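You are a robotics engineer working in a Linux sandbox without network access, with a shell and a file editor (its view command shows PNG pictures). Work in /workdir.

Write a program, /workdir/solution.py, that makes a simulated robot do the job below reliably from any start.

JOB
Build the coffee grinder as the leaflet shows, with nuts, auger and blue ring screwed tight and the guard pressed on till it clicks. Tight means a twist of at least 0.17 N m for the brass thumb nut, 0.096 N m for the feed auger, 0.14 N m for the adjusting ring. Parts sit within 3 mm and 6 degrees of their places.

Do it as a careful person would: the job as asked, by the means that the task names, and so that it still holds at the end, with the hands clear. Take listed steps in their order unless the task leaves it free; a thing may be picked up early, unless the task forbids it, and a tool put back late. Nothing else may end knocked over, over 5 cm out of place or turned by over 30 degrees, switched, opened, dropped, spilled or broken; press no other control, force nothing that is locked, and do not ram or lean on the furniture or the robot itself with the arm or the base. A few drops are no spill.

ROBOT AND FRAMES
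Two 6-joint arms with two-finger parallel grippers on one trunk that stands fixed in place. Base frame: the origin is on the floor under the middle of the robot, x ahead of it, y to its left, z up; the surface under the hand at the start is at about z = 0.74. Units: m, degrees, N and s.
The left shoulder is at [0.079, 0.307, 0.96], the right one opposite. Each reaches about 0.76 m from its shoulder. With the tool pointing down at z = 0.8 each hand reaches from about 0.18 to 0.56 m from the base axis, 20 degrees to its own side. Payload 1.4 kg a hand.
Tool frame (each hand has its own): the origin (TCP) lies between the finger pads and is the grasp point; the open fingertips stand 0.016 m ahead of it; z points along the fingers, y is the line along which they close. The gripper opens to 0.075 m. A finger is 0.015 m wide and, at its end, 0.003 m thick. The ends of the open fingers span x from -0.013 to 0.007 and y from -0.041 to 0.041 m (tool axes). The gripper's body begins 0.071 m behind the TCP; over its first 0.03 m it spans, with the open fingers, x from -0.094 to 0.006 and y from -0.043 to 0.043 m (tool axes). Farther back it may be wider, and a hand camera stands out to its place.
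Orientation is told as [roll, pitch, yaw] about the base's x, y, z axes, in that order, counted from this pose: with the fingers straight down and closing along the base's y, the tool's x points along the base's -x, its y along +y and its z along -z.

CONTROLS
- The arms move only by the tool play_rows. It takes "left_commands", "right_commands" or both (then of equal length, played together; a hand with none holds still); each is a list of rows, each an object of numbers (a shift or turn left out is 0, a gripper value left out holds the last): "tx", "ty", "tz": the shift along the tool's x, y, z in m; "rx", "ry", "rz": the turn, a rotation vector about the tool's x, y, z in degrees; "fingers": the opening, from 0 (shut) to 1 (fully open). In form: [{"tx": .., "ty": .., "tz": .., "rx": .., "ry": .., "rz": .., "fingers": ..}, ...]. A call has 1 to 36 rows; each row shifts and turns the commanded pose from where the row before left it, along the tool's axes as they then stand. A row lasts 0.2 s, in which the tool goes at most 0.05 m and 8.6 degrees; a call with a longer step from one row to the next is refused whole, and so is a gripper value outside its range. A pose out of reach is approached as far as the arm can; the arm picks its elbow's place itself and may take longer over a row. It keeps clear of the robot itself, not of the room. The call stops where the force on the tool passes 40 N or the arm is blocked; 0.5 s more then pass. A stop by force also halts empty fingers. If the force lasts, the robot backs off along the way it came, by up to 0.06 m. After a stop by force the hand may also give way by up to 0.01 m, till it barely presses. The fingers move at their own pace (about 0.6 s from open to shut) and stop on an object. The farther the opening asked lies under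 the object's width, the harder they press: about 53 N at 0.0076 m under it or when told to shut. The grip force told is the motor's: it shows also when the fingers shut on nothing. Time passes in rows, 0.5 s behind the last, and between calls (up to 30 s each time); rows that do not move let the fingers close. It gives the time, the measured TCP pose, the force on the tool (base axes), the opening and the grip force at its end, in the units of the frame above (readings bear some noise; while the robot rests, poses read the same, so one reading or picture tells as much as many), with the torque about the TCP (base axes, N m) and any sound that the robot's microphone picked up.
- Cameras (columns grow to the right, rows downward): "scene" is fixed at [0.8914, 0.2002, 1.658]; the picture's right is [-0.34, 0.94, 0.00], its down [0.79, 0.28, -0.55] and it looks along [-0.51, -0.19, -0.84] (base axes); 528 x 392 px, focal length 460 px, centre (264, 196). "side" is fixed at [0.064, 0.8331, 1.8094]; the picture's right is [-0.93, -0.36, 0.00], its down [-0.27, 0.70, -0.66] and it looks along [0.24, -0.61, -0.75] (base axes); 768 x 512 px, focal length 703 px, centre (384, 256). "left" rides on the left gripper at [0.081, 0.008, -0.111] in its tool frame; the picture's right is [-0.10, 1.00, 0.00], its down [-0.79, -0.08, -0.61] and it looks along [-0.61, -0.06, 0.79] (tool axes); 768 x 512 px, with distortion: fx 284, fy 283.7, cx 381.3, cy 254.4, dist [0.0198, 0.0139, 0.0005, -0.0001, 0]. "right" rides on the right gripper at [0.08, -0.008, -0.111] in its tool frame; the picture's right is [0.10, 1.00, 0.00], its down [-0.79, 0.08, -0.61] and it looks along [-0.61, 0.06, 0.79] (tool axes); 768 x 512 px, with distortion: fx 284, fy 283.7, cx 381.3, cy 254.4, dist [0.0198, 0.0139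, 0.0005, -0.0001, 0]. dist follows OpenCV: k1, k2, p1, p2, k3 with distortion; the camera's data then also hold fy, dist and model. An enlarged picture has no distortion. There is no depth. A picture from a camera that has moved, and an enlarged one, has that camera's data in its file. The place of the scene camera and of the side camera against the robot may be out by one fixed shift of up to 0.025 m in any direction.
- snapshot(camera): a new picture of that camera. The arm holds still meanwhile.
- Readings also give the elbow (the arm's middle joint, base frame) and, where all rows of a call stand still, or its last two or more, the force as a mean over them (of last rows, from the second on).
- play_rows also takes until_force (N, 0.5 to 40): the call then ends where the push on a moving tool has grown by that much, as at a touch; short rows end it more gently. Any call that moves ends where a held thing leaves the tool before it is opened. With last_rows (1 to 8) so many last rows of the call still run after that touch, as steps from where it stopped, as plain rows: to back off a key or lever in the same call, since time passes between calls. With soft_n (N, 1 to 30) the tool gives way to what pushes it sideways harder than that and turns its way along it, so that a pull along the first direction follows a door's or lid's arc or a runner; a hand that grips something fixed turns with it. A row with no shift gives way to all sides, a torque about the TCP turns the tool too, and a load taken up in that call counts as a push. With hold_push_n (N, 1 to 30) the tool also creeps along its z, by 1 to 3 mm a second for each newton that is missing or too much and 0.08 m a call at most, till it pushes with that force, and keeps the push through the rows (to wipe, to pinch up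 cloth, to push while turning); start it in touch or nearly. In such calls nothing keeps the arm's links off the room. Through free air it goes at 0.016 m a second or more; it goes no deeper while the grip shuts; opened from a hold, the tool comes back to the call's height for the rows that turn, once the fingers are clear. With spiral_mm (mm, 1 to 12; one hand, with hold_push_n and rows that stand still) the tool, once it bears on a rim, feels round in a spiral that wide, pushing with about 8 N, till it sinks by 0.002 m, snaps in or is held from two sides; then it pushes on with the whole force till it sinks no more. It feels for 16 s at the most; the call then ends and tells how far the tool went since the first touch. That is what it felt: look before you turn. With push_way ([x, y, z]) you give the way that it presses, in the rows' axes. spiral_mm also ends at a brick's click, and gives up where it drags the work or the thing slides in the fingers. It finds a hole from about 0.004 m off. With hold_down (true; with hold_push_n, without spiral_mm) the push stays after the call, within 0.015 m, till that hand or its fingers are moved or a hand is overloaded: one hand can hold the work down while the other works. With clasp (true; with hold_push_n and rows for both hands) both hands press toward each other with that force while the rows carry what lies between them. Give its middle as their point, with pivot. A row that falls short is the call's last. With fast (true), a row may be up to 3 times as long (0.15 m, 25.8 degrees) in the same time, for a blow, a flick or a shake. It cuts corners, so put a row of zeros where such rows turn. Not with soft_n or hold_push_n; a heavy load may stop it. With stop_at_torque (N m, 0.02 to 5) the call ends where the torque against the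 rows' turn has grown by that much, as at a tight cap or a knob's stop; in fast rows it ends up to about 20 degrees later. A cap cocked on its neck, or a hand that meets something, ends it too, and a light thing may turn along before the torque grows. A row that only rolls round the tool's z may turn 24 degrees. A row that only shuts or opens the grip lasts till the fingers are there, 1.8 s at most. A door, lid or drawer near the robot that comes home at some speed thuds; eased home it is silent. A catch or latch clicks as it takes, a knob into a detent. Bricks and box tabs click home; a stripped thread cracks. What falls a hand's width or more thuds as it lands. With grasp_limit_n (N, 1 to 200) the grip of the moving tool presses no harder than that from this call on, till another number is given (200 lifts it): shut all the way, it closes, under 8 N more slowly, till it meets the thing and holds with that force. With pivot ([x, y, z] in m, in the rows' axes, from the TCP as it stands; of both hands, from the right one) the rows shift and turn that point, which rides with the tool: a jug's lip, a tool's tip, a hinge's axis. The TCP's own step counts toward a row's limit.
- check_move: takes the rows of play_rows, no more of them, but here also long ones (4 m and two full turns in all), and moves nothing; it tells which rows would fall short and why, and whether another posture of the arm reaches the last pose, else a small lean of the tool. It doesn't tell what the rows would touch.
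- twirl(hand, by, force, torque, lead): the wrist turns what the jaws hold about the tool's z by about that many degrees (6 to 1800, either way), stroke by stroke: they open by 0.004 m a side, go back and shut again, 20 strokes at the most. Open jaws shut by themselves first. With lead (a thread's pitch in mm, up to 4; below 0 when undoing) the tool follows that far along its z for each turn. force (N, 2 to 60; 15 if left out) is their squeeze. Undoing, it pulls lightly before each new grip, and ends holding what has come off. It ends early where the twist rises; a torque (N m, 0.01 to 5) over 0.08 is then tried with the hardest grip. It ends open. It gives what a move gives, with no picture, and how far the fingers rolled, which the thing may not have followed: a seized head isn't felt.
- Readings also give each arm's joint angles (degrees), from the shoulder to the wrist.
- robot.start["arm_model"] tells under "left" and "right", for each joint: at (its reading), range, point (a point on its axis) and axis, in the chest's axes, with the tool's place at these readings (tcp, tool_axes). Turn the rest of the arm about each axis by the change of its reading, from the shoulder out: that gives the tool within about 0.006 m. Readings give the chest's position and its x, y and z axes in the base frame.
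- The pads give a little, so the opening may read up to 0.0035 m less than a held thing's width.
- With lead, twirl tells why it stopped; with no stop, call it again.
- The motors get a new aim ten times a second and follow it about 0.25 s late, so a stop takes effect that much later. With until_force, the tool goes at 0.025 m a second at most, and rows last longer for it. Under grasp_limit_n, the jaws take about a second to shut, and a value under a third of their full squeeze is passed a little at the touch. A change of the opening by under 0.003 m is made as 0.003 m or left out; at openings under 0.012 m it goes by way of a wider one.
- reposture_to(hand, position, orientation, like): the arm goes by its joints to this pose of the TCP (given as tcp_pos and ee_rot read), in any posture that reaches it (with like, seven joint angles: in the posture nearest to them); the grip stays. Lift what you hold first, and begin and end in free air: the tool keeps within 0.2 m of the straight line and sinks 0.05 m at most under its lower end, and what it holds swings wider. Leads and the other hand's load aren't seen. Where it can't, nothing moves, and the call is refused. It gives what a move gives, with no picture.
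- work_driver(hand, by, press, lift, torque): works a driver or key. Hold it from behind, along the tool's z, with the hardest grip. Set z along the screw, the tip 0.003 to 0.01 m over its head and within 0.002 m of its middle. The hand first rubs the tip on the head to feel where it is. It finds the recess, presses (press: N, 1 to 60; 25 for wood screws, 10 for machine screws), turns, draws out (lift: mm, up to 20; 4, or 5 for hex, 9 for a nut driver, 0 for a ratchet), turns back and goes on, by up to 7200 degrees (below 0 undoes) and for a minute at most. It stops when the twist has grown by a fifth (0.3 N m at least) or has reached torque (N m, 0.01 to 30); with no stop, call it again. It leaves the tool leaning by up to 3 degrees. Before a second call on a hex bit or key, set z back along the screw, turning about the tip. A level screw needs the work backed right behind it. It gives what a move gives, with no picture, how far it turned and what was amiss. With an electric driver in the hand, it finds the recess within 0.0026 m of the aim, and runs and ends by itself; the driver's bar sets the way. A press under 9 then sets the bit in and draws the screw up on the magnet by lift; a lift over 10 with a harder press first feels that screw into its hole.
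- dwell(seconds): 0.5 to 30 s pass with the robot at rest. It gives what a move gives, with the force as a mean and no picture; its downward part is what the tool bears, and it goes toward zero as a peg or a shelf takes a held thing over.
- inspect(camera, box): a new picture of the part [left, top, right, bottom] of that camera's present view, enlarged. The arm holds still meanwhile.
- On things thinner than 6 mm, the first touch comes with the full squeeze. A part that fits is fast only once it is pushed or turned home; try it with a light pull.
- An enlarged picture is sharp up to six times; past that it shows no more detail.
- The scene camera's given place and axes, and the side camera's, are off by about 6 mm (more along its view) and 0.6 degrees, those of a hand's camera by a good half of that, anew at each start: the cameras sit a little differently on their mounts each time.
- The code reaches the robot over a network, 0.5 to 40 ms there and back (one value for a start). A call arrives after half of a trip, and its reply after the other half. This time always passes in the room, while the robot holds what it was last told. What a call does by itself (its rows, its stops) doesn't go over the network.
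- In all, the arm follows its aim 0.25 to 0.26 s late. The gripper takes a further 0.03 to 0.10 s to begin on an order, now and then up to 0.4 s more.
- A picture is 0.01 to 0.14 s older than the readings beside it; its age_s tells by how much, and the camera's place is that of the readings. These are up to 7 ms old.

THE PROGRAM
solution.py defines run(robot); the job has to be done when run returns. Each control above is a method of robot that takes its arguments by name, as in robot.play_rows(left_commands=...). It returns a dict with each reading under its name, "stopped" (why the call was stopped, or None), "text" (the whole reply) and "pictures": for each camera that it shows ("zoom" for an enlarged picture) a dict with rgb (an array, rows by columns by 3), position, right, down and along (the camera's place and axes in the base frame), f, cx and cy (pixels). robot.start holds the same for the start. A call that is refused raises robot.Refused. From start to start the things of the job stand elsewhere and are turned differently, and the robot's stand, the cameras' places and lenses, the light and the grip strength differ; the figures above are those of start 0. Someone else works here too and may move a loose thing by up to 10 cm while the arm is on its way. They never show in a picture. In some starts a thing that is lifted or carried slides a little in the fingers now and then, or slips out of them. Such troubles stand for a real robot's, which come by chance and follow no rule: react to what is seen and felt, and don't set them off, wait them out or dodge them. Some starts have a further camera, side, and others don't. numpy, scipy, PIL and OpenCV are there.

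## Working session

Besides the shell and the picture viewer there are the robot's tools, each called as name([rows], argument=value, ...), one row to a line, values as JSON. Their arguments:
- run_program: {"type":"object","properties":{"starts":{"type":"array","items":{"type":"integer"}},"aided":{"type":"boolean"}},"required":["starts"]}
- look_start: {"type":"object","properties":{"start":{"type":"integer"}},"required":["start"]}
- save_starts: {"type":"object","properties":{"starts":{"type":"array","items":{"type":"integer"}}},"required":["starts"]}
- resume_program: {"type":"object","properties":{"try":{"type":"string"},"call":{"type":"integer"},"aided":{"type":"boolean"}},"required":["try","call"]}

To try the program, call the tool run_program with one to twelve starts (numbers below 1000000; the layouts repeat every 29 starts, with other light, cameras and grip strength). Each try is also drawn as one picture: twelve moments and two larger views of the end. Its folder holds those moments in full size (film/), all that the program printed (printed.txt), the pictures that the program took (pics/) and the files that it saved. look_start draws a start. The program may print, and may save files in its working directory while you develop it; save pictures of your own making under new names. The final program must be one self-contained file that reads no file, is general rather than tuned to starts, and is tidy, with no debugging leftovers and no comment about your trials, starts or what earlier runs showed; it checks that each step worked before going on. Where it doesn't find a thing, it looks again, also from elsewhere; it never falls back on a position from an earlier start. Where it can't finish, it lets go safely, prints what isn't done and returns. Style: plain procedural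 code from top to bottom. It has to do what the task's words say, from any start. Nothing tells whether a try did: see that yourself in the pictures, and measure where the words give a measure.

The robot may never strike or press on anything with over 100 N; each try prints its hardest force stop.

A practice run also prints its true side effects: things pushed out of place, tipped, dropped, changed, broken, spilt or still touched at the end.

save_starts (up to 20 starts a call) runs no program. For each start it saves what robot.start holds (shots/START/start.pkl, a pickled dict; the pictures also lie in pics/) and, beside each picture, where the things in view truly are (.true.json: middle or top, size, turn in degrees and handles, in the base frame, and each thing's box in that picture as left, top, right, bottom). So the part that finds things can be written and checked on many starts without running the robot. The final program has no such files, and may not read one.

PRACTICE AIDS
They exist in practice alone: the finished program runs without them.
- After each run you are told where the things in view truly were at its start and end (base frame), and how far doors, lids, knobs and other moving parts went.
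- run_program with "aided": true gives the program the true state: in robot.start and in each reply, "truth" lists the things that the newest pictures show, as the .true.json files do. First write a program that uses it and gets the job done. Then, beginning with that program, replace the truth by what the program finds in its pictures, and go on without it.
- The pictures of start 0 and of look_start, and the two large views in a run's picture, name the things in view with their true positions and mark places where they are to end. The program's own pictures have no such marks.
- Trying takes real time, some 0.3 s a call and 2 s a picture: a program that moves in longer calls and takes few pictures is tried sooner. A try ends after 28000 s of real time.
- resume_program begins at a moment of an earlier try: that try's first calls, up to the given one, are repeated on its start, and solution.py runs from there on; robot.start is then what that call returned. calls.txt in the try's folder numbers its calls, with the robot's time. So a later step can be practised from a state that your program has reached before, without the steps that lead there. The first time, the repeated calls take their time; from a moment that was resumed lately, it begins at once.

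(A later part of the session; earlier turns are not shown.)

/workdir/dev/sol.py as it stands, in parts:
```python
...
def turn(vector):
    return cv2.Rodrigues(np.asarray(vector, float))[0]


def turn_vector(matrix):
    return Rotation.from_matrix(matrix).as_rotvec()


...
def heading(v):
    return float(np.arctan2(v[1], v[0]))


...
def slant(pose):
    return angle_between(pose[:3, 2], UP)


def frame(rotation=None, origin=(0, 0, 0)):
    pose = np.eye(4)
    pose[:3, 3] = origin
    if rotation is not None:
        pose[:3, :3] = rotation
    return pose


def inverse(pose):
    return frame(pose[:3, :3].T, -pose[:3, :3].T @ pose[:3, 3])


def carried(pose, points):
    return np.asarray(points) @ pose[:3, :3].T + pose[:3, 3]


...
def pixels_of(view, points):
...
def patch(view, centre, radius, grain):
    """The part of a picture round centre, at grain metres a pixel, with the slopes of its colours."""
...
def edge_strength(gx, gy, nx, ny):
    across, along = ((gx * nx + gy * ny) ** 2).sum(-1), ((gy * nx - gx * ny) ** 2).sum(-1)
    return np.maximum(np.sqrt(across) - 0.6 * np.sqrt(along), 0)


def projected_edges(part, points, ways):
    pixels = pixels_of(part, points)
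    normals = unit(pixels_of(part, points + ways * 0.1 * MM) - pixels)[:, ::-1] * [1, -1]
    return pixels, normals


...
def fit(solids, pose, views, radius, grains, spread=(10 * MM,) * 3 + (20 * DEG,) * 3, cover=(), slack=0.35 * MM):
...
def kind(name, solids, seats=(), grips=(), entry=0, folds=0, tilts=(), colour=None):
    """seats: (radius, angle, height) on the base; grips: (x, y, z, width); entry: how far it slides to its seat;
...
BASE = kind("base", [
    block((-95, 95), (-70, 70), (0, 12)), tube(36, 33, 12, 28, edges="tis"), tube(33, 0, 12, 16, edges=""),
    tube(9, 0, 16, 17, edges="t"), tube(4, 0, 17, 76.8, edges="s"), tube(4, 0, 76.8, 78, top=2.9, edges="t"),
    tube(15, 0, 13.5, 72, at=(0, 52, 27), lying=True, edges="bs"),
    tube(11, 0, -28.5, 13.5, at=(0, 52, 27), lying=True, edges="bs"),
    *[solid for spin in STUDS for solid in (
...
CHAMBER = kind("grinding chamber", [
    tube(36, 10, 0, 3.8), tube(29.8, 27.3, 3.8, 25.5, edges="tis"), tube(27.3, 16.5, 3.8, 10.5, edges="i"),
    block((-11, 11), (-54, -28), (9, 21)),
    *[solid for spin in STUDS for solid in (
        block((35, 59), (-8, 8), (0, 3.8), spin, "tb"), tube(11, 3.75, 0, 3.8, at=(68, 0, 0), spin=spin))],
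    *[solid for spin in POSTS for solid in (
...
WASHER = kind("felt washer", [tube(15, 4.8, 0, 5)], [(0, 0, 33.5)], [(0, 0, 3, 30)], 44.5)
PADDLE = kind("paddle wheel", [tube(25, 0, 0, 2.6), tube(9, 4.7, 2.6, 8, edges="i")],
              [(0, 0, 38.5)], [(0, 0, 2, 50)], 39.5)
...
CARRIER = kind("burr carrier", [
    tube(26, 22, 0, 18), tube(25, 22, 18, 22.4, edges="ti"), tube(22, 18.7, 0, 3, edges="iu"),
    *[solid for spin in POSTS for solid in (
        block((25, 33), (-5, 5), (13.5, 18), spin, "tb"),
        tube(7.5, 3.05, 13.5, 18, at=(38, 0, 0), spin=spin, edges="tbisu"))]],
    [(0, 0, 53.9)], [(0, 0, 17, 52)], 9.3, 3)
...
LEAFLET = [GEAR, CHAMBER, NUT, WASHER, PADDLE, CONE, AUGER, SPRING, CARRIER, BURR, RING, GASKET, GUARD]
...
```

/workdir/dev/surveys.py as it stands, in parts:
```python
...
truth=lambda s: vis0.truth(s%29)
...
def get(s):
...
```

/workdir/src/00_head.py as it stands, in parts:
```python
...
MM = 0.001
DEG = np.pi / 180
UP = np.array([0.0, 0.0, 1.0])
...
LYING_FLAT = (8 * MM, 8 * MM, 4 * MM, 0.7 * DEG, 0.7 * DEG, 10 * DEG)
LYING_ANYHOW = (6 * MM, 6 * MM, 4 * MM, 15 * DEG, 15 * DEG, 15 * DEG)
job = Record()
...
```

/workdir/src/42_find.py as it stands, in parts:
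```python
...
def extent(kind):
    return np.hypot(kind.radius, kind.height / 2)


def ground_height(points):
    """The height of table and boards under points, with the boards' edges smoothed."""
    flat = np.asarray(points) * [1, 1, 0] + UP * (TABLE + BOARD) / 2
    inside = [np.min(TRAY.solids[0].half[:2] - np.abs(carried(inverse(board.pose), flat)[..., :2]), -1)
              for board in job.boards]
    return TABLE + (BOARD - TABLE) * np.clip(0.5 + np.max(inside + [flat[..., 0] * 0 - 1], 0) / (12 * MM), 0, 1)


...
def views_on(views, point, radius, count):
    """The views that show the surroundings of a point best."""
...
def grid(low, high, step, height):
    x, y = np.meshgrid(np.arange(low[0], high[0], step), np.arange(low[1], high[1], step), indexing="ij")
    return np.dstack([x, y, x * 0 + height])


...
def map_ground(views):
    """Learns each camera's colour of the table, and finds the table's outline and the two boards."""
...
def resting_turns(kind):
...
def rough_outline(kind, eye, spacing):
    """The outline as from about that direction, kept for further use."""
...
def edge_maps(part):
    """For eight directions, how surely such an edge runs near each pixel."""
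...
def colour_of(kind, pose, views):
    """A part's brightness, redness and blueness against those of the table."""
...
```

```bash
cd /workdir; cat src/40_calib.py src/42_find.py; cat dev/build.py dev/devkit.py dev/surveys.py dev/t_d1.py
```

```text
# ---------------------------------------------------------------- finding the arms' true geometry

def finger_outline(opening):
    ends = np.array([[(6, 2.93, 14), (6, 6.81, -8)], [(6, 8.71, -15), (6, 17.08, -35)],
                     [(-8, 0, 13.5), (-32, 1, -12)], [(4, 0.2, 16), (-4, 0.2, 16)],
                     [(5.2, 0.2, 15.6), (5.2, 1.6, 15.6)]]) + [0, opening / MM / 2, -0.5]
    return [wire(*pair * [1, side, 1]) for pair in ends for side in (-1, 1)]


def seat_camera(arm, views):
    """The fingers alone stay sharp in the mean of the pictures; they tell where the camera sits."""
    mean = np.mean([view.rgb for view in views], 0, dtype=np.float32)
    view = Record(**{**vars(arm.lens), "rgb": mean, "pose": arm.told_mount, "opening": None})
    spread = (6 * MM,) * 3 + (0.02 * DEG,) * 3
    found = fit(finger_outline(0.075), np.eye(4), [view], 0.09, (3, 1.5, 0.8, 0.5, 0.4), spread)
    arm.seat = shifted(arm.told_mount, -found.pose[:3, 3] - arm.told_mount[:3, :2] @ found.shifts[0])
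    arm.mount = arm.seat
    for view in views:
        view.pose = view.hand @ arm.mount


def features(view):
    grey = cv2.createCLAHE(1.5, (4, 3)).apply(cv2.cvtColor(view.rgb, cv2.COLOR_RGB2GRAY))
    finder = cv2.SIFT_create(1300, contrastThreshold=0.025, enable_precise_upscale=True)
    keys, traits = finder.detectAndCompute(grey, 1 - cv2.dilate(hand_shadow(view, view), np.ones((25, 25), np.uint8)))
    return unit(camera_rays(view, [key.pt for key in keys])), np.sqrt(traits / traits.sum(1, keepdims=True))


def matched_rays(views):
    """For pairs of pictures, the rays (in camera axes) of the details that both show."""
    found = [features(view) for view in views]
    pairs = []
    for i, (rays_i, traits_i) in enumerate(found):
        for j, (rays_j, traits_j) in enumerate(found[:i]):
            alike = traits_i @ traits_j.T
            best, rows = alike.argmax(1), np.arange(len(alike))
            first = alike[rows, best]
            mutual = alike.argmax(0)[best] == rows
            alike[rows, best] = 0
            good = mutual & (1 - first < 0.6 * (1 - alike.max(1)))
            if good.sum() >= 8:
                pairs.append((i, j, rays_i[good], rays_j[best[good]]))
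    return pairs


def calibrate(views, pairs, marks=()):
    """Finds the joints' zero errors, the cameras' tilts and the arms' stands that make the pictures agree.
    A mark is a point of known height and the rays on which it was seen."""
    stand = [0.5 * MM, 0.5 * MM, 6 * MM, 0.7 * DEG, 0.9 * DEG, 0] if marks else [0] * 6
    own, first = [2 * DEG, DEG, DEG, 4 * DEG, 4 * DEG, 4 * DEG, 0.3 * DEG, 0.3 * DEG, 0.3 * DEG, *stand], 30 + 6 * len(views)
    spread = np.array(own * 2 + [0.04 * DEG] * 6 * len(views) + [20 * MM, 20 * MM, 0.4 * MM] * len(marks)) + 1e-7
    state = np.zeros(len(spread))
    state[:6], state[15:21] = [arm.offset for arm in job.arms]
    bent = [view.joints + sag(view.arm, view.joints) for view in views]
    for slack in (30, 30, 20, 12, 8, 5, 3, 2, 1.5, 1, 0.7, 0.7, 0.5, 0.5, 0.5)[5 if marks else 0:]:
        slopes, columns = [], []
        for arm, values in zip(job.arms, state[:30].reshape(2, 15)):
            arm.offset, arm.mount = values[:6], frame(turn(values[6:9])) @ arm.seat
            arm.stand = shifted(turned(np.eye(4), values[12:], arm.square[0]), values[9:12])
        for k, view in enumerate(views):
            arm, own = view.arm, np.arange(6) + 30 + 6 * k
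            view.hand, points, axes = chain(arm, bent[k] + arm.offset + state[own])
            view.pose = view.hand @ arm.mount
            eye = view.pose[:3, 3]
            slopes.append(np.hstack([jacobian(eye, points, axes), jacobian(eye, view.hand[:3, 3], view.hand[:3, :3].T),
                                     np.eye(6, 3), jacobian(eye, arm.square[0], np.eye(3)), jacobian(eye, points, axes)]))
            columns.append(np.concatenate([np.arange(15) + 15 * (arm is job.arms[1]), own]))
        terms, agree = [], 0
        for i, j, rays_i, rays_j in pairs:
            a, b = rays_i @ views[i].pose[:3, :3].T, rays_j @ views[j].pose[:3, :3].T
            gap = views[j].pose[:3, 3] - views[i].pose[:3, 3]
            across, side_a, side_b = cross(a, b), cross(b, gap), cross(gap, a)
            scale = views[i].f / slack / np.sqrt(dot(side_a, side_a) + dot(side_b, side_b))
            error = across @ gap * scale
            ahead = (dot(side_a, across) < 0) & (dot(side_b, across) > 0)
            slope = np.hstack([np.hstack([-across, cross(a, side_a)]) @ slopes[i],
                               np.hstack([across, cross(b, side_b)]) @ slopes[j]]) * scale[:, None]
            terms.append((np.concatenate([columns[i], columns[j]]), slope, error,
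                          ahead / (1 + error ** 2) ** 2 * min(1.0, 60 / len(error))))
            agree += np.sum(ahead & (np.abs(error) < 2))
        for k, (point, sightings) in enumerate(marks):
            own = np.arange(3) + first + 3 * k
            for i, ray in sightings:
                ray = views[i].pose[:3, :3] @ ray
                across = turn(swing(UP, -ray))[:, :2].T / (0.4 * MM * slack)
                lever = point + state[own] - views[i].pose[:3, 3]
                slope = np.hstack([across, np.hstack([-across, cross(across, lever)]) @ slopes[i]])
                error = across @ lever
                terms.append((np.concatenate([own, columns[i]]), slope, error, 1 / (1 + error ** 2 / 9)))
        normal, pull = np.diag(spread ** -2.0), -state / spread ** 2
        for used, slope, error, weight in terms:
            np.add.at(normal, (used[:, None], used), slope.T * weight @ slope)
            np.add.at(pull, used, -slope.T @ (weight * error))
        state = state + np.linalg.solve(normal, pull)
    return agree


# ---------------------------------------------------------------- finding things

def thing(kind, pose):
    return Record(kind=kind, pose=pose, seat=None)


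def centre_of(item):
    return carried(item.pose, item.kind.middle)


def extent(kind):
    return np.hypot(kind.radius, kind.height / 2)


def ground_height(points):
    """The height of table and boards under points, with the boards' edges smoothed."""
    flat = np.asarray(points) * [1, 1, 0] + UP * (TABLE + BOARD) / 2
    inside = [np.min(TRAY.solids[0].half[:2] - np.abs(carried(inverse(board.pose), flat)[..., :2]), -1)
              for board in job.boards]
    return TABLE + (BOARD - TABLE) * np.clip(0.5 + np.max(inside + [flat[..., 0] * 0 - 1], 0) / (12 * MM), 0, 1)


def open_pixels(view):
    if not hasattr(view, "open"):
        view.open = 1 - cv2.dilate(hand_shadow(view, view), np.ones((7, 7), np.uint8))
    return view.open


def steepest(views, points, count, values):
    """For each point, what values(view) holds at it in the views that look down on it best."""
    costs, found = [], []
    for view in views:
        pixels, way = pixels_of(view, points), points - view.pose[:3, 3]
        seen = (sample(open_pixels(view), pixels) > 0) & (way @ view.pose[:3, 2] > 0)
        costs.append(np.where(seen, dot(way, way) / np.abs(way[..., 2]), np.inf).astype(np.float32))
        found.append(sample(values(view), pixels) * seen[..., None])
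    return np.take_along_axis(np.array(found), np.argsort(costs, 0)[:count, ..., None], 0)


def views_on(views, point, radius, count):
    """The views that show the surroundings of a point best."""
    ring = point + np.array([level(angle) for angle in np.arange(8) * np.pi / 4] + [UP * 0]) * radius
    costs = []
    for view in views:
        way = point - view.pose[:3, 3]
        seen = np.mean(sample(open_pixels(view), pixels_of(view, ring)[None]) > 0) * (way @ view.pose[:3, 2] > 0)
        costs.append(dot(way, way) / abs(way[2]) / max(seen, 1e-3) ** 2)
    return [views[k] for k in np.argsort(costs)[:count] if costs[k] < 2]


def grid(low, high, step, height):
    x, y = np.meshgrid(np.arange(low[0], high[0], step), np.arange(low[1], high[1], step), indexing="ij")
    return np.dstack([x, y, x * 0 + height])


def tint(rgb):
    """Brightness, and red and blue against green, as logarithms."""
    red, green, blue = np.moveaxis(np.log(rgb + np.float32(12)), -1, 0)
    return np.stack([green, red - green, blue - green], -1)


def map_ground(views):
    """Learns each camera's colour of the table, and finds the table's outline and the two boards."""
    cells = grid((0.14, -0.62), (0.84, 0.72), 4 * MM, BOARD)
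    for arm in job.arms:
        colours = tint(steepest([view for view in views if view.arm is arm], cells, 1, lambda view: view.rgb)[0])
        colours = colours[(colours[..., 0] > 4.3) & (np.abs(cells[..., 1] - arm.side * 0.2) < 0.3)]
        arm.table = np.median(colours[colours[:, 1] < np.percentile(colours[:, 1], 10) + 0.12], 0)
    colours = steepest(views, cells, 1, lambda view: tint(view.rgb) - view.arm.table)[0]
    green = np.float32((np.abs(colours[..., 1]) < 0.1) & (np.abs(colours[..., 2]) < 0.15) & (colours[..., 0] > -1))
    wood = np.float32((colours[..., 1] > 0.12) & (colours[..., 2] < -0.12))
    shape, scores = grid((-0.2, -0.2), (0.2, 0.2), 4 * MM, 0) + [2 * MM, 2 * MM, 0], []
    yaws = np.arange(-30, 31, 2) * DEG
    for yaw in yaws:
        out = np.max(np.abs(shape @ turn(UP * yaw))[..., :2] - TRAY.solids[0].half[:2], -1)
        inner, outer = np.float32((out < 0) & (out > -0.04)), np.float32((out > 0) & (out < 0.025))
        scores.append(cv2.filter2D(wood, -1, inner / inner.sum()) + cv2.filter2D(green, -1, outer / outer.sum()))
    scores, job.boards = np.array(scores), []
    for _ in range(2):
        k, i, j = np.unravel_index(scores.argmax(), scores.shape)
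        scores[:, :, np.abs(cells[0, :, 1] - cells[i, j, 1]) < 0.3] = 0
        pose = frame(turn(UP * yaws[k]), [*cells[i, j, :2], TABLE])
        found = fit(TRAY.solids, pose, views_on(views, pose[:3, 3], 0.12, 6), 0.22, (3, 1.5), LYING_FLAT)
        job.boards.append(thing(TRAY, found.pose))
    job.cells = cells
    job.table = cv2.morphologyEx(np.uint8(green + (ground_height(cells) > TABLE) > 0), cv2.MORPH_OPEN, np.ones((4, 4)))


def busy_spots(views, low, high):
    """Where the pictures agree that something other than plain ground and straight edges lies; the busiest first."""
    def corners(view):
        tone = cv2.GaussianBlur(np.log(view.rgb + np.float32(25)), (0, 0), 0.8)
        gx, gy = cv2.Sobel(tone, -1, 1, 0, scale=0.125), cv2.Sobel(tone, -1, 0, 1, scale=0.125)
        xx, xy, yy = [cv2.GaussianBlur(dot(a, b), (0, 0), 4) for a, b in ((gx, gx), (gx, gy), (gy, gy))]
        return np.dstack([np.sqrt(np.maximum((xx + yy) / 2 - np.hypot((xx - yy) / 2, xy), 0))] * 2)

    cells = grid(low, high, 3 * MM, 0)
    cells[..., 2] = ground_height(cells) + 7 * MM
    busy = np.median(steepest(views, cells, 3, corners)[..., 0], 0)
    peaks = (busy == cv2.dilate(busy, np.ones((7, 7)))) & (busy > 0.012)
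    return cells[peaks][np.argsort(-busy[peaks])]


def resting_turns(kind):
    steps = {0: 1, 1: 40, 3: 12}[kind.folds]
    turns = [turn(UP * k * 2 * np.pi / steps / max(kind.folds, 1)) for k in range(steps)]
    for tilt in kind.tilts:
        steps = int(16 * np.sin(tilt * DEG) ** 0.7) or 1
        turns += [turn(level(k * 2 * np.pi / steps) * tilt * DEG) for k in range(steps)]
    return turns


def rough_outline(kind, eye, spacing):
    """The outline as from about that direction, kept for further use."""
    rise = round(angle_between(eye, UP) / (8 * DEG))
    side = round(heading(eye) / (30 * DEG)) % 12 if kind.folds else 0
    if (rise, side, spacing) not in kind.outlines:
        eye_at = kind.middle + turn(UP * side * 30 * DEG) @ turn([0, rise * 8 * DEG, 0]) @ UP * 0.28
        kind.outlines[rise, side, spacing] = np.array(outline(kind.solids, eye_at, spacing))
    return kind.outlines[rise, side, spacing] @ turn(UP * (0 if kind.folds else -heading(eye)))


def edge_maps(part):
    """For eight directions, how surely such an edge runs near each pixel."""
    maps = []
    for angle in np.arange(8) * np.pi / 8:
        strength = edge_strength(part.gx, part.gy, np.float32(np.cos(angle)), np.float32(np.sin(angle)))
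        clear = cv2.dilate(strength ** 2 / (strength ** 2 + 0.03 ** 2), np.ones((2, 2)))
        clear = cv2.GaussianBlur(clear, (0, 0), 0.8) - 0.5 * cv2.GaussianBlur(clear, (0, 0), 5)
        maps.append(np.where(part.free > 0, clear, 0.05))
    return np.array(maps)


def scan(kind, views, centre, radius, grain):
    """Slides the kind's outline over the ground round centre. Gives (score, pose) for each way that it may lie."""
    parts = [part for part in (patch(view, centre, radius + extent(kind), grain) for view in views) if part]
    places = grid(centre - radius, centre + radius + 1e-6, 1.5 * grain, 0).reshape(-1, 3)
    places[:, 2] = ground_height(places)
    places = np.concatenate([places + UP * rise * MM for rise in ((0, 7) if kind in (WASHER, PADDLE) else (0,))])
    for part in parts:
        part.maps = edge_maps(part)
        part.moves = np.int32(np.rint(pixels_of(part, places + kind.middle) - pixels_of(part, centre + kind.middle)))
    found = []
    for rotation in resting_turns(kind) if parts else []:
        origin = -(kind.hull @ rotation[2]).min() * UP - (rotation @ kind.middle) * [1, 1, 0]
        pose, total = frame(rotation, centre + origin), 0
        for part in parts:
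            eye = carried(inverse(pose), part.pose[:3, 3]) - kind.middle
            points, ways = rough_outline(kind, eye, max(2 * MM, round(kind.radius / 6, 3)))
            pixels, normals = projected_edges(part, carried(pose, points), ways @ rotation.T)
            bins = np.int32(np.rint(np.arctan2(normals[:, 1], normals[:, 0]) / (np.pi / 8))) % 8
            x, y = (np.int32(np.rint(pixels)) + part.moves[:, None]).transpose(2, 0, 1)
            height, width = part.free.shape
            total = total + part.maps[bins, np.clip(y, 0, height - 1), np.clip(x, 0, width - 1)].mean(1)
        found.append((total.max() / len(parts), frame(rotation, places[total.argmax()] + origin)))
    return sorted(found, key=lambda pair: -pair[0])


def colour_of(kind, pose, views):
    """A part's brightness, redness and blueness against those of the table."""
    inside = (kind.hull[::3] + kind.hull[::3][::-1] * 0.1) / 1.1
    inside = carried(pose, inside[clearance(kind.solids, inside) < 0])
    colours = []
    for view in views:
        pixels = pixels_of(view, inside)[None]
        colours.append((tint(sample(view.rgb, pixels)) - view.arm.table)[sample(open_pixels(view), pixels) > 0])
    return np.median(np.concatenate(colours + [np.zeros((1, 3))]), 0)
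import sys,glob
src=''.join(open(f).read() for f in sorted(glob.glob('/workdir/src/*.py')))
open('/workdir/dev/sol.py','w').write(src)
if len(sys.argv)>1:
    extra=''.join('\n'+open('/workdir/dev/'+a).read() for a in sys.argv[1:] if a!='final')
    open('/workdir/solution.py','w').write(src.rstrip('\n')+'\n'+extra)

import pickle, time, sys, os, glob, json
np.set_printoptions(precision=2,suppress=True,linewidth=170)
def start_number(robot=None):
    return int(os.getcwd().split('start')[-1].split('_')[0])
def truth_of(s):
    seen={}
    for f in glob.glob(f'/workdir/shots/{s%29}/pics/*.true.json'):
        for t in json.load(open(f))['things']: seen[(t['name'],tuple(t['centre']))]=t
    return list(seen.values())
LOG=[]
def keep(view,tag,**kw):
    d={k:v for k,v in vars(view).items() if k not in('arm','slopes','lab')}
    d['rgb']=cv2.imencode('.png',view.rgb)[1]; d.update(tag=tag,name=view.arm.name,opening=view.arm.opening,**kw)
    LOG.append(d); return view
def dump():
    pickle.dump(dict(log=LOG,arms=[{k:v for k,v in vars(a).items() if k!='lens'} for a in job.arms]),open('log.pkl','wb'))
def begin(robot):
    job.robot=robot; job.arms=[make_arm(h,robot.start) for h in ('right','left')]
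    take_readings(robot.start)
    for a in job.arms:
        a.lens=make_view(a,robot.start['pictures'][a.name])
def old_cal(run):
    C,P=pickle.load(open(f'/workdir/runs/{run}/cal.pkl','rb'))
    for a in job.arms: a.offset,a.mount=C[a.name]
def show(arm,tag):
    print(tag,'t%.1f'%job.reply['clock'],'pos',hand_pose(arm)[:3,3]/MM,'cmd-read',(arm.command-arm.told)[:3,3]/MM,'F',arm.force,'open',arm.opening,'grip',arm.grip,job.reply['stopped'])
def view_pose(arm,point,yaw,lean,dist,up=0):
    T=tool_pose([0,0,0],yaw,lean);C=T@arm.mount
    d=C[:3,:3]@[0,-np.sin(up),np.cos(up)]
    return shifted(T,point-dist*d-C[:3,3])
def box_points(c,r,lo,hi): return np.array([[c[0]+r*np.cos(a),c[1]+r*np.sin(a),z] for a in np.arange(8)*np.pi/4 for z in (lo,hi)])
def go(arm,pose,fingers=None):
    q=posture_for(arm,pose)
    if q is None: print('unreachable',pose[:3,3]); return False
    if not sweep(arm,q,fingers): print('!!',job.reply['stopped'],[l for l in job.reply['text'].split('\n') if 'reach' in l])
    return True
SURVEY=[(0.32,0.44,0.93,10,-5,0),(0.45,0.48,0.92,75,10,0),(0.47,0.42,0.93,-20,15,14),(0.47,0.32,0.93,85,0,-10),(0.56,0.30,0.92,5,28,-10),(0.52,0.13,0.92,25,25,5),(0.45,0.20,0.93,-90,0,0),(0.42,0.04,0.92,-45,10,15),(0.38,0.08,0.93,50,0,0),(0.29,0.18,0.91,15,-18,-10)]
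def survey(cal=True):
    views=[keep(a.lens,'cal') for a in job.arms]
    for a in job.arms:
        go(a,tool_pose([0.25,a.side*0.42,0.95],0))
    for a in job.arms:
        for x,y,z,yaw,lean,roll in SURVEY:
            if go(a,tool_pose([x,a.side*y,z],a.side*yaw*DEG,lean*DEG,a.side*roll*DEG)): views.append(keep(look(a),'cal'))
        go(a,tool_pose([0.25,a.side*0.42,0.95],0))
    if cal:
        ag,d=calibrate(job.arms,views)
        for a in job.arms: print('cal',ag,a.offset/DEG,(a.mount-a.told_mount)[:3,3]/MM,turn_vector(a.mount[:3,:3]@a.told_mount[:3,:3].T)/DEG)
    return views
"""Old surveys re-made with the present code: get(s) -> views, pairs (job.arms set, SIFT-calibrated)"""
import sys,os; sys.path.insert(0,'/workdir/dev')
from sol import *
import sol,glob,time
from vis0 import mosaic,pickle
import vis0
truth=lambda s: vis0.truth(s%29)
np.set_printoptions(precision=2,suppress=True,linewidth=170)
os.makedirs('/workdir/dev/cache',exist_ok=True)
def get(s):
    f=f'/workdir/dev/cache/sv{s}.pkl'
    if not os.path.exists(f):
        D=pickle.load(open(f'/workdir/runs/009_start{s}/log.pkl','rb'));job.arms=[Record(**a) for a in D['arms']];V=[]
        for a in job.arms:
            a.stand=np.eye(4);a.lag=np.array([LAG,LAG]);tool,a.square,_=chain(a,SQUARE);a.wrist=carried(inverse(tool),[*a.square[5,:2],a.square[4,2]])
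        for d in D['log']:
            v=Record(**d);v.png=d['rgb'];v.rgb=cv2.imdecode(d['rgb'],1);v.arm=job.arms[d['name']=='left'];V.append(v)
        for a in job.arms:
            W=[v for v in V if v.arm is a];a.lens=W[0];seat_camera(a,W)
        pairs=matched_rays(V);print(s,calibrate(V,pairs),*[a.offset/DEG for a in job.arms])
        for v in V: v.rgb=None
        pickle.dump((job.arms,V,pairs),open(f,'wb'))
    job.arms,V,pairs=pickle.load(open(f,'rb'))
    for v in V: v.rgb=cv2.imdecode(v.png,1)
    return V,pairs
from surveys import *
ims=[]
for s in (31,35,42,45,50,51):
    V,pairs=get(s);t=time.time();map_ground(V);t1=time.time()
    sp=busy_spots(V,(0.22,-0.5),(0.78,0.6));print(s,[a.table for a in job.arms],[(b.pose[:3,3]/MM,round(heading(b.pose[:,0])/DEG)) for b in job.boards],len(sp),'%.1f %.1f'%(t1-t,time.time()-t1))
    C=grid((0.2,-0.56),(0.78,0.66),0.0016,0.75);im=steepest(V,C,1,lambda v:v.rgb)[0].copy();px=lambda p:(int((p[1]+0.56)/.0016),int((p[0]-.2)/.0016))
    for b in job.boards:
        for p in carried(b.pose,TRAY.hull): cv2.circle(im,px(p),0,(255,0,0),-1)
    for p in job.cells[(job.table-cv2.erode(job.table,np.ones((3,3))))>0]: cv2.circle(im,px(p),0,(0,0,255),-1)
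    for k,p in enumerate(sp): cv2.circle(im,px(p),3,(255,0,255) if k<len(sp)*0.6 else (0,255,255),1)
    ims.append(im[::-1,::-1])
mosaic(ims,2,'v')
```

View /workdir/start0/pics/000_scene.png

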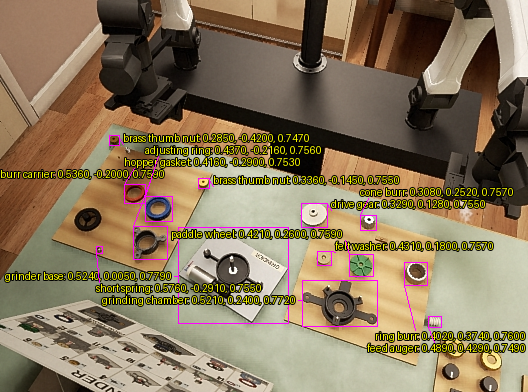

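View /workdir/start0/pics/000_side.png

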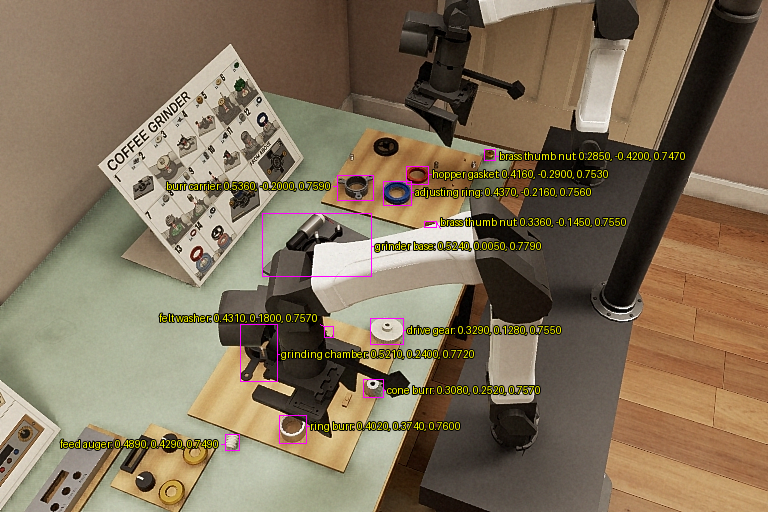

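```bash
cd /workdir; cat dev/vis0.py dev/t_lm.py dev/t_lay.py; python3 dev/t_lay.py | head -40; ls runs; cat shots/0/pics/*scene.true.json | head -c 1500
```

```text
import numpy as np, cv2, pickle, json, glob
from scipy.spatial.transform import Rotation as Rot
from scipy.ndimage import map_coordinates
np.set_printoptions(precision=4,suppress=True,linewidth=170)
def camR(pic): return Rot.from_matrix(np.stack([pic['right'],pic['down'],pic['along']],1)).as_matrix()
def pcam(pic,X):
    x=X[...,0]/X[...,2]; y=X[...,1]/X[...,2]
    if 'dist' in pic and pic.get('dist') is not None:
        k1,k2,p1,p2,k3=pic['dist']; r=x*x+y*y; g=1+r*(k1+r*(k2+r*k3))
        x,y=x*g+2*p1*x*y+p2*(r+2*x*x),y*g+p1*(r+2*y*y)+2*p2*x*y
    return np.stack([pic['cx']+pic['f']*x,pic['cy']+pic.get('fy',pic['f'])*y],-1)
def project(pic,P,pose=None):
    c,R=pose if pose is not None else (pic['position'],camR(pic))
    return pcam(pic,(np.asarray(P)-c)@R)
def rays(pic,uv):
    uv=np.asarray(uv,float)
    K=np.array([[pic['f'],0,pic['cx']],[0,pic.get('fy',pic['f']),pic['cy']],[0,0,1]])
    n=cv2.undistortPoints(uv.reshape(-1,1,2),K,np.array(pic.get('dist',np.zeros(5)),float)).reshape(-1,2)
    return np.c_[n,np.ones(len(n))]
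def truth(s):
    seen={}
    for f in glob.glob(f'/workdir/shots/{s}/pics/*.true.json'):
        for t in json.load(open(f))['things']: seen[(t['name'],tuple(t['centre']))]=t
    return list(seen.values())
def Rz(d): return Rot.from_euler('z',d,degrees=True).as_matrix()
def pics(run): return [e for e in pickle.load(open(f'/workdir/runs/{run}/log.pkl','rb'))['log'] if e['kind']=='pic']
def mosaic(ims,n,name,scale=1):
    ims=[i if i.ndim==3 else np.dstack([i]*3) for i in ims]
    h=max(i.shape[0] for i in ims); w=max(i.shape[1] for i in ims)
    ims=[np.pad(i,((0,h-i.shape[0]),(0,w-i.shape[1]),(0,0))) for i in ims]
    while len(ims)%n: ims.append(np.zeros_like(ims[0]))
    m=np.vstack([np.hstack(ims[i:i+n]) for i in range(0,len(ims),n)])
    if scale!=1: m=cv2.resize(m,None,fx=scale,fy=scale,interpolation=cv2.INTER_AREA if scale<1 else cv2.INTER_CUBIC)
    cv2.imwrite('/workdir/pics/'+name+'.png',m[:,:,::-1])
from meas import *
import time
K={k.name:k for k in [BASE]+LEAFLET}
def landmarks(run,s,show=False):
    V,arms=load(run,'cal')
    for v in V:
        v.opening=0.075;v.hidden=[carried(v.hand,np.vstack([finger_points(0.075,sd)[i]])) for sd in (-1,1) for i in (slice(0,7),slice(4,11))]+[carried(v.hand,np.array([[x,y,z] for x in (-.094,.007) for y in (-.066,.066) for z in (-.055,-.085)]))]
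    T=truth(s);b=[t for t in T if t['name']=='grinder base'][0];c=np.array(b['centre'][:2]+[0.74])
    near=lambda c,n:[v for v in sorted(V,key=lambda v:norm(v.pose[:3,3]-c)) if patch(v,c,0.01,1*MM)][:n]
    best=max((fit(BASE.solids,frame(turn(UP*b['yaw']*DEG),c+[dx,dy,0]),near(c,6),0.13,(4,2,1),spread=[10*MM]*3+[2*DEG]*2+[5*DEG]) for dx in (-.012,.012) for dy in (-.025,-.008,.008,.025)),key=lambda f:f.score)
    G=best.pose@inverse(frame(turn(UP*b['yaw']*DEG),c));L=[];ims=[]
    for t in T:
        k=K.get(t['name'])
        if k is None or t['tilt']>1 or k in (SPRING,CONE,NUT): continue
        R=turn(UP*t['yaw']*DEG);p=np.array(t['centre'])-UP*t['size'][2]/2
        if k is CHAMBER: p+=R@[0,.0045,0]
        if k is CARRIER: p-=R@[0,.0095,0]
        P=G@frame(R,p);W=[v for v in V if norm(v.pose[:3,3]-P[:3,3])<0.42 and sample(255-hand_mask(v),pixels_of(v,P[:3,3])[None,None])[0,0]>0]
        sp=[10*MM]*3+[0.3*DEG]*2+[5*DEG];r=k.radius*1.2+k.height/2
        f=max((fit(k.solids,shifted(P,[dx,dy,0]),near(p,5),r,(2,1),spread=sp) for dx,dy in ((0,0),(-.004,0),(.004,0),(0,.004),(0,-.004))),key=lambda f:f.score)
        f=fit(k.solids,f.pose,W,r,(1,0.7,0.6),spread=sp,slack=0.8*MM)
        obs=[]
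        for j,sh in f.shifts.items():
            v=W[j];part=patch(v,f.pose[:3,3],r,0.6*MM);part.shift=sh
            g=fit_level(k.solids,f.pose,[part],0.6*MM,[1e-6]*6,slack=2*MM,windows=(1.5,1,1))
            if g.score<0.4 or g.count<30: continue
            pts=[k.middle] if k.radius<0.06 else [[.05,0,.015],[-.05,0,.015]]
            if k.radius>=0.06:
                part.shift=np.zeros(2);g2=fit_level(k.solids,shifted(f.pose,v.pose[:3,:2]@g.shifts[0]),[part],0.6*MM,[2*MM]*3+[.3*DEG]*3,slack=1e-6,windows=(1.5,1,1));Q=carried(g2.pose,pts)
            else: Q=carried(f.pose,pts)+v.pose[:3,:2]@g.shifts[0]
            obs.append(([i for i,u in enumerate(V) if u is v][0],unit((Q-v.pose[:3,3])@v.pose[:3,:3])))
        print('   %-18s sc %.2f n %d/%d'%(k.name,f.score,len(obs),len(W)),'d',(f.pose[:3,3]-P[:3,3])/MM,'z %.1f'%((f.pose[2,3]-p[2])/MM),'sh %.2f'%(np.std(list(f.shifts.values()))/MM))
        if len(obs)>2:
            for n,q in enumerate(pts): L.append(dict(name=k.name,true=carried(frame(R,p),q),mine=carried(f.pose,q),obs=[(i,ry[n]) for i,ry in obs]))
    return L
if __name__=='__main__':
    out={}
    for s in (31,35,42,45,50,51):
        t=time.time();print(s);out[s]=landmarks(f'009_start{s}',s);print(time.time()-t)
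    pickle.dump(out,open('/workdir/dev/lm.pkl','wb'))
import sys; sys.path.insert(0,'/workdir/dev')
from vis0 import *
S={'L':np.array([.06,.3]),'R':np.array([.06,-.3])}
for s in range(29):
    T=truth(s);b=[t for t in T if t['name']=='grinder base'][0];c=np.array(b['centre'][:2])
    d=lambda p:{k:np.linalg.norm(np.array(p[:2])-v) for k,v in S.items()}
    far=max(T,key=lambda t:min(d(t['centre']).values()) if t is not b else 0)
    odd=[f"{t['name'].split()[-1]}{t['tilt']}@{min(d(t['centre']).values()):.2f}" for t in T if t['tilt']>3]
    P=np.array([t['centre'] for t in T])
    print(s,c,int(b['yaw']),'L%.2f R%.2f'%tuple(d(c).values()),'far',far['name'].split()[-1],'%.2f'%min(d(far['centre']).values()),'x%.2f y%.2f..%.2f'%(P[:,0].min(),P[:,1].min(),P[:,1].max()),len(T),' '.join(odd))
0 [0.524 0.005] -103 L0.55 R0.56 far spring 0.52 x0.28 y-0.42..0.43 16 gear12@0.32 auger90@0.45
1 [0.568 0.041] 82 L0.57 R0.61 far spring 0.62 x0.41 y-0.33..0.47 16 burr18@0.55 nut7@0.39 auger90@0.38
2 [ 0.605 -0.014] 15 L0.63 R0.62 far spring 0.62 x0.38 y-0.41..0.38 16 gear12@0.42 burr19@0.57 nut46@0.46
3 [ 0.51  -0.004] -134 L0.54 R0.54 far nut 0.57 x0.34 y-0.41..0.40 16 spring90@0.30 spring90@0.31
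4 [0.5   0.062] -5 L0.50 R0.57 far carrier 0.55 x0.33 y-0.35..0.44 16 spring90@0.27
5 [0.483 0.006] -101 L0.52 R0.52 far spring 0.56 x0.35 y-0.40..0.41 16 
6 [0.637 0.057] -175 L0.63 R0.68 far carrier 0.60 x0.39 y-0.37..0.47 16 burr18@0.38 nut16@0.33 auger90@0.38
7 [0.51  0.004] -91 L0.54 R0.54 far carrier 0.54 x0.34 y-0.39..0.42 16 nut52@0.28
8 [0.452 0.056] -1 L0.46 R0.53 far carrier 0.50 x0.29 y-0.34..0.45 16 gear14@0.33 auger90@0.24
9 [0.511 0.036] -9 L0.52 R0.56 far spring 0.61 x0.33 y-0.33..0.42 16 burr19@0.46 nut51@0.32
10 [ 0.619 -0.02 ] 173 L0.64 R0.63 far spring 0.62 x0.39 y-0.38..0.32 16 nut48@0.35
11 [0.565 0.043] 24 L0.57 R0.61 far spring 0.57 x0.37 y-0.33..0.47 16 burr20@0.35
12 [ 0.612 -0.039] -16 L0.65 R0.61 far chamber 0.62 x0.43 y-0.44..0.33 16 gear15@0.42 nut41@0.39
13 [0.464 0.116] 178 L0.44 R0.58 far carrier 0.54 x0.28 y-0.22..0.52 16 gear15@0.29 spring90@0.40 nut90@0.29 nut43@0.37
14 [0.52  0.092] 173 L0.50 R0.60 far spring 0.60 x0.34 y-0.28..0.53 16 burr18@0.29 auger90@0.53
15 [0.556 0.096] -96 L0.54 R0.63 far carrier 0.60 x0.38 y-0.23..0.51 16 burr17@0.38 nut4@0.36
16 [0.528 0.102] -80 L0.51 R0.62 far burr 0.57 x0.33 y-0.30..0.51 16 burr27@0.57 nut17@0.38 nut90@0.34
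17 [ 0.545 -0.048] -91 L0.60 R0.55 far spring 0.65 x0.39 y-0.44..0.30 16 nut16@0.33
18 [ 0.603 -0.03 ] -170 L0.64 R0.61 far carrier 0.59 x0.39 y-0.43..0.34 16 nut58@0.35
19 [0.499 0.118] -13 L0.48 R0.61 far carrier 0.56 x0.34 y-0.30..0.52 16 spring90@0.45
20 [0.515 0.063] -18 L0.51 R0.58 far spring 0.52 x0.28 y-0.35..0.46 16 burr18@0.24 nut16@0.51
21 [0.546 0.041] 2 L0.55 R0.59 far carrier 0.60 x0.38 y-0.37..0.43 16 burr20@0.45 nut51@0.33 nut90@0.47 auger90@0.35
22 [0.578 0.044] -6 L0.58 R0.62 far nut 0.67 x0.43 y-0.35..0.47 16 gear15@0.41 burr18@0.38 spring90@0.41
23 [0.434 0.003] -9 L0.48 R0.48 far chamber 0.49 x0.28 y-0.42..0.39 16 
24 [0.519 0.005] 65 L0.55 R0.55 far auger 0.51 x0.28 y-0.37..0.35 16 burr17@0.23
25 [0.491 0.156] -81 L0.45 R0.63 far spring 0.54 x0.29 y-0.27..0.50 16 
26 [ 0.443 -0.005] -165 L0.49 R0.48 far carrier 0.49 x0.29 y-0.39..0.41 16 burr24@0.26
27 [0.516 0.045] -51 L0.52 R0.57 far nut 0.57 x0.35 y-0.33..0.47 16 gear14@0.30
28 [0.494 0.11 ] -99 L0.47 R0.60 far carrier 0.52 x0.30 y-0.32..0.53 16 nut51@0.36 auger90@0.34
003_start0
004_start0
005_start0
006_start0
007_start0
007_start23
007_start8
008_start0
008_start13
008_start20
008_start23
008_start26
008_start8
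009_start23
009_start31
009_start35
009_start42
009_start45
009_start50
009_start51
009_start8
010_start31
010_start42
011_start42
{"time_s": 0.0, "things": [{"name": "grinder base", "centre": [0.524, 0.005, 0.779], "size": [0.19, 0.14, 0.078], "yaw": -103.0, "tilt": 0, "foot_top_z": [0.74, 0.818], "box": [178, 227, 288, 323]}, {"name": "drive gear", "centre": [0.329, 0.128, 0.755], "size": [0.061, 0.061, 0.019], "yaw": 47.0, "tilt": 12, "foot_top_z": [0.737, 0.773], "box": [301, 203, 327, 227]}, {"name": "grinding chamber", "centre": [0.521, 0.24, 0.772], "size": [0.158, 0.099, 0.049], "yaw": -90.0, "tilt": 0, "foot_top_z": [0.748, 0.797], "box": [302, 280, 377, 326]}, {"name": "felt washer", "centre": [0.431, 0.18, 0.757], "size": [0.03, 0.03, 0.005], "yaw": -90.0, "tilt": 0, "foot_top_z": [0.755, 0.76], "box": [317, 251, 331, 265]}, {"name": "paddle wheel", "centre": [0.421, 0.26, 0.759], "size": [0.05, 0.05, 0.008], "yaw": -90.0, "tilt": 0, "foot_top_z": [0.755, 0.763], "box": [349, 254, 373, 276]}, {"name": "cone burr", "centre": [0.308, 0.252, 0.757], "size": [0.034, 0.034, 0.018], "yaw": 65.0, "tilt": 0, "foot_top_z": [0.748, 0.765], "box": [360, 215, 376, 230]}, {"name": "short spring", "centre": [0.307, -0.367, 0.755], "size": [0.01, 0.01, 0.014], "yaw": -58.0, "tilt": 0, "foot_top_z": [0.748, 0.762]}, {"name": "short spring", "centre": [0.386, -0.335, 0.755], "size": [0.01, 0.01, 0.014], "yaw": 170.0, "tilt": 0, "foot_top_z": [0.748, 0.762]}, {"name": "short spring", "centre": [0.576, -0.291, 0.755], "size": [0.01, 0.01, 0.014], "yaw": -106.0, "tilt": 0, "foot_top_z": [0.748, 0.762], "box": [96
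```

```bash
cd /workdir; python3 - <<'EOF'
import re
p='src/42_find.py';s=open(p).read()
a=s.index('def edge_maps(part):');b=s.index('def colour_of')
new='''def edge_patches(views, centre, radius, grain):
    """Patches that tell, for eight directions, how surely such an edge runs near each pixel."""
    parts = [part for part in (patch(view, centre, radius, grain) for view in views) if part]
    for part in parts:
        maps = []
        for angle in np.arange(8) * np.pi / 8:
            strength = edge_strength(part.gx, part.gy, np.float32(np.cos(angle)), np.float32(np.sin(angle)))
            clear = cv2.dilate(strength ** 2 / (strength ** 2 + 0.03 ** 2), np.ones((2, 2)))
            clear = cv2.GaussianBlur(clear, (0, 0), 0.8) - 0.5 * cv2.GaussianBlur(clear, (0, 0), 5)
            maps.append(np.pad(np.where(part.free > 0, clear, np.float32(0.05)), 1))
        part.maps, part.grain = np.array(maps), grain
    return parts


def scan(kind, parts, centre, radius):
    """Slides the kind's outline over the ground round centre. Gives (score, pose) for each way that it may lie."""
    if not parts:
        return []
    places = grid(centre - radius, centre + radius + 1e-6, 1.5 * parts[0].grain, 0).reshape(-1, 3)
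    places[:, 2] = ground_height(places)
    places = np.concatenate([places + UP * rise * MM for rise in ((0, 7) if kind in (WASHER, PADDLE) else (0,))])
    moves = [np.int32(np.rint(pixels_of(part, places + kind.middle) - pixels_of(part, centre + kind.middle)))
             for part in parts]
    found = []
    for rotation in resting_turns(kind):
        origin = -(kind.hull @ rotation[2]).min() * UP - (rotation @ kind.middle) * [1, 1, 0]
        pose, total = frame(rotation, centre + origin), 0
        for part, move in zip(parts, moves):
            eye = carried(inverse(pose), part.pose[:3, 3]) - kind.middle
            points, ways = rough_outline(kind, eye, max(2 * MM, round(kind.radius / 6, 3)))
            pixels, normals = projected_edges(part, carried(pose, points), ways @ rotation.T)
            bins = np.int32(np.rint(np.arctan2(normals[:, 1], normals[:, 0]) / (np.pi / 8))) % 8
            x, y = (np.int32(np.rint(pixels)) + 1 + move[:, None]).transpose(2, 0, 1)
            _, height, width = part.maps.shape
            total = total + part.maps[bins, np.clip(y, 0, height - 1), np.clip(x, 0, width - 1)].mean(1)
        found.append((total.max() / len(parts), frame(rotation, places[total.argmax()] + origin)))
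    return sorted(found, key=lambda pair: -pair[0])


'''
s=s[:a]+new+s[b:]
open(p,'w').write(s)
EOF
python3 dev/build.py
cat > dev/t_d2.py <<'EOF'
from surveys import *
K={k.name:k for k in [BASE]+LEAFLET}
def true_pose(t):
    k=K[t['name']];R=turn(UP*t['yaw']*DEG);p=np.array(t['centre'])-UP*t['size'][2]/2
    if k is CHAMBER: p+=R@[0,.0045,0]
    if k is CARRIER: p-=R@[0,.0095,0]
    return frame(R,p)
def find_base0(V):
    c=np.mean([b.pose[:3,3] for b in job.boards],0);out=[]
    for dx in (-0.03,0.05,0.13):
        cc=c+[dx,0,0];out+=scan(BASE,edge_patches(views_on(V,cc,0.06,4),cc,0.17,3*MM),cc,0.045)[:3]
    out.sort(key=lambda p:-p[0])
    F=[fit(BASE.solids,p,views_on(V,p[:3,3],0.06,6),0.13,(3,2,1),LYING_FLAT) for sc,p in out[:4]]
    print('base scan',[round(float(o[0]),2) for o in out],'fit',[round(f.score,2) for f in F],(F[0].pose[:3,3]-c)/MM)
    return max(F,key=lambda f:f.score)
if __name__=='__main__':
  rows={}
  for s in (31,35,42,45,50,51):
    V,pairs=get(s);map_ground(V);t=time.time();f=find_base0(V);T=truth(s)
    b=[t for t in T if t['name']=='grinder base'][0];G=f.pose@inverse(true_pose(b));print(s,'%.1fs'%(time.time()-t),(f.pose[:3,3]-true_pose(b)[:3,3])/MM,turn_vector(G[:3,:3])/DEG)
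    G=frame(turn(UP*heading(G[:,0])))@np.eye(4);G[:3,3]=f.pose[:3,3]-G[:3,:3]@true_pose(b)[:3,3]
    for t in T:
        k=K.get(t['name'])
        if k in (None,BASE): continue
        c=carried(G,t['centre']) if k not in (CHAMBER,CARRIER) else (G@true_pose(t))[:3,3];c[2]=ground_height(c);t0=time.time()
        W=views_on(V,c,k.radius,4);gr=(2 if k is CHAMBER else 1.2)*MM
        r=scan(k,edge_patches(W,c,extent(k)+0.016,gr),c,0.014);t1=time.time()
        F=[fit(k.solids,p,W,extent(k)+k.height/2,(1.2,0.8),LYING_ANYHOW if k.tilts else LYING_FLAT) for sc,p in r[:3]];f=max(F,key=lambda f:f.score)
        col=colour_of(k,f.pose,W);ct=carried(f.pose,k.middle)
        rows.setdefault(k.name,[]).append('%d scan %.2f fit %.2f d %s dz %.1f tilt %d/%d col %s t %.2f %.2f'%(s,r[0][0],f.score,np.round((ct-c)[:2]/MM),(ct[2]-t['centre'][2])/MM,slant(f.pose)/DEG,t['tilt'],col,t1-t0,time.time()-t1))
  for k,v in rows.items(): print(k);print('\n'.join('   '+x for x in v))
EOF
cd dev; python3 t_d2.py
```

```text
base scan [0.45, 0.41, 0.38, 0.32, 0.31, 0.3, 0.28, 0.27, 0.26] fit [np.float64(0.47), np.float64(0.46), np.float64(0.42), np.float64(0.25)] [ 63.27 -14.82   3.26]Traceback (most recent call last):
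  File "/workdir/dev/t_d2.py", line 20, in <module>
    b=[t for t in T if t['name']=='grinder base'][0];G=f.pose@inverse(true_pose(b));print(s,'%.1fs'%(time.time()-t),(f.pose[:3,3]-true_pose(b)[:3,3])/MM,turn_vector(G[:3,:3])/DEG)
                                                                      ~~~~~~~~~^^^
  File "/workdir/dev/t_d2.py", line 4, in true_pose
    k=K[t['name']];R=turn(UP*t['yaw']*DEG);p=np.array(t['centre'])-UP*t['size'][2]/2
      ~^^^^^^^^^^^
KeyError: 'grinder base'
```

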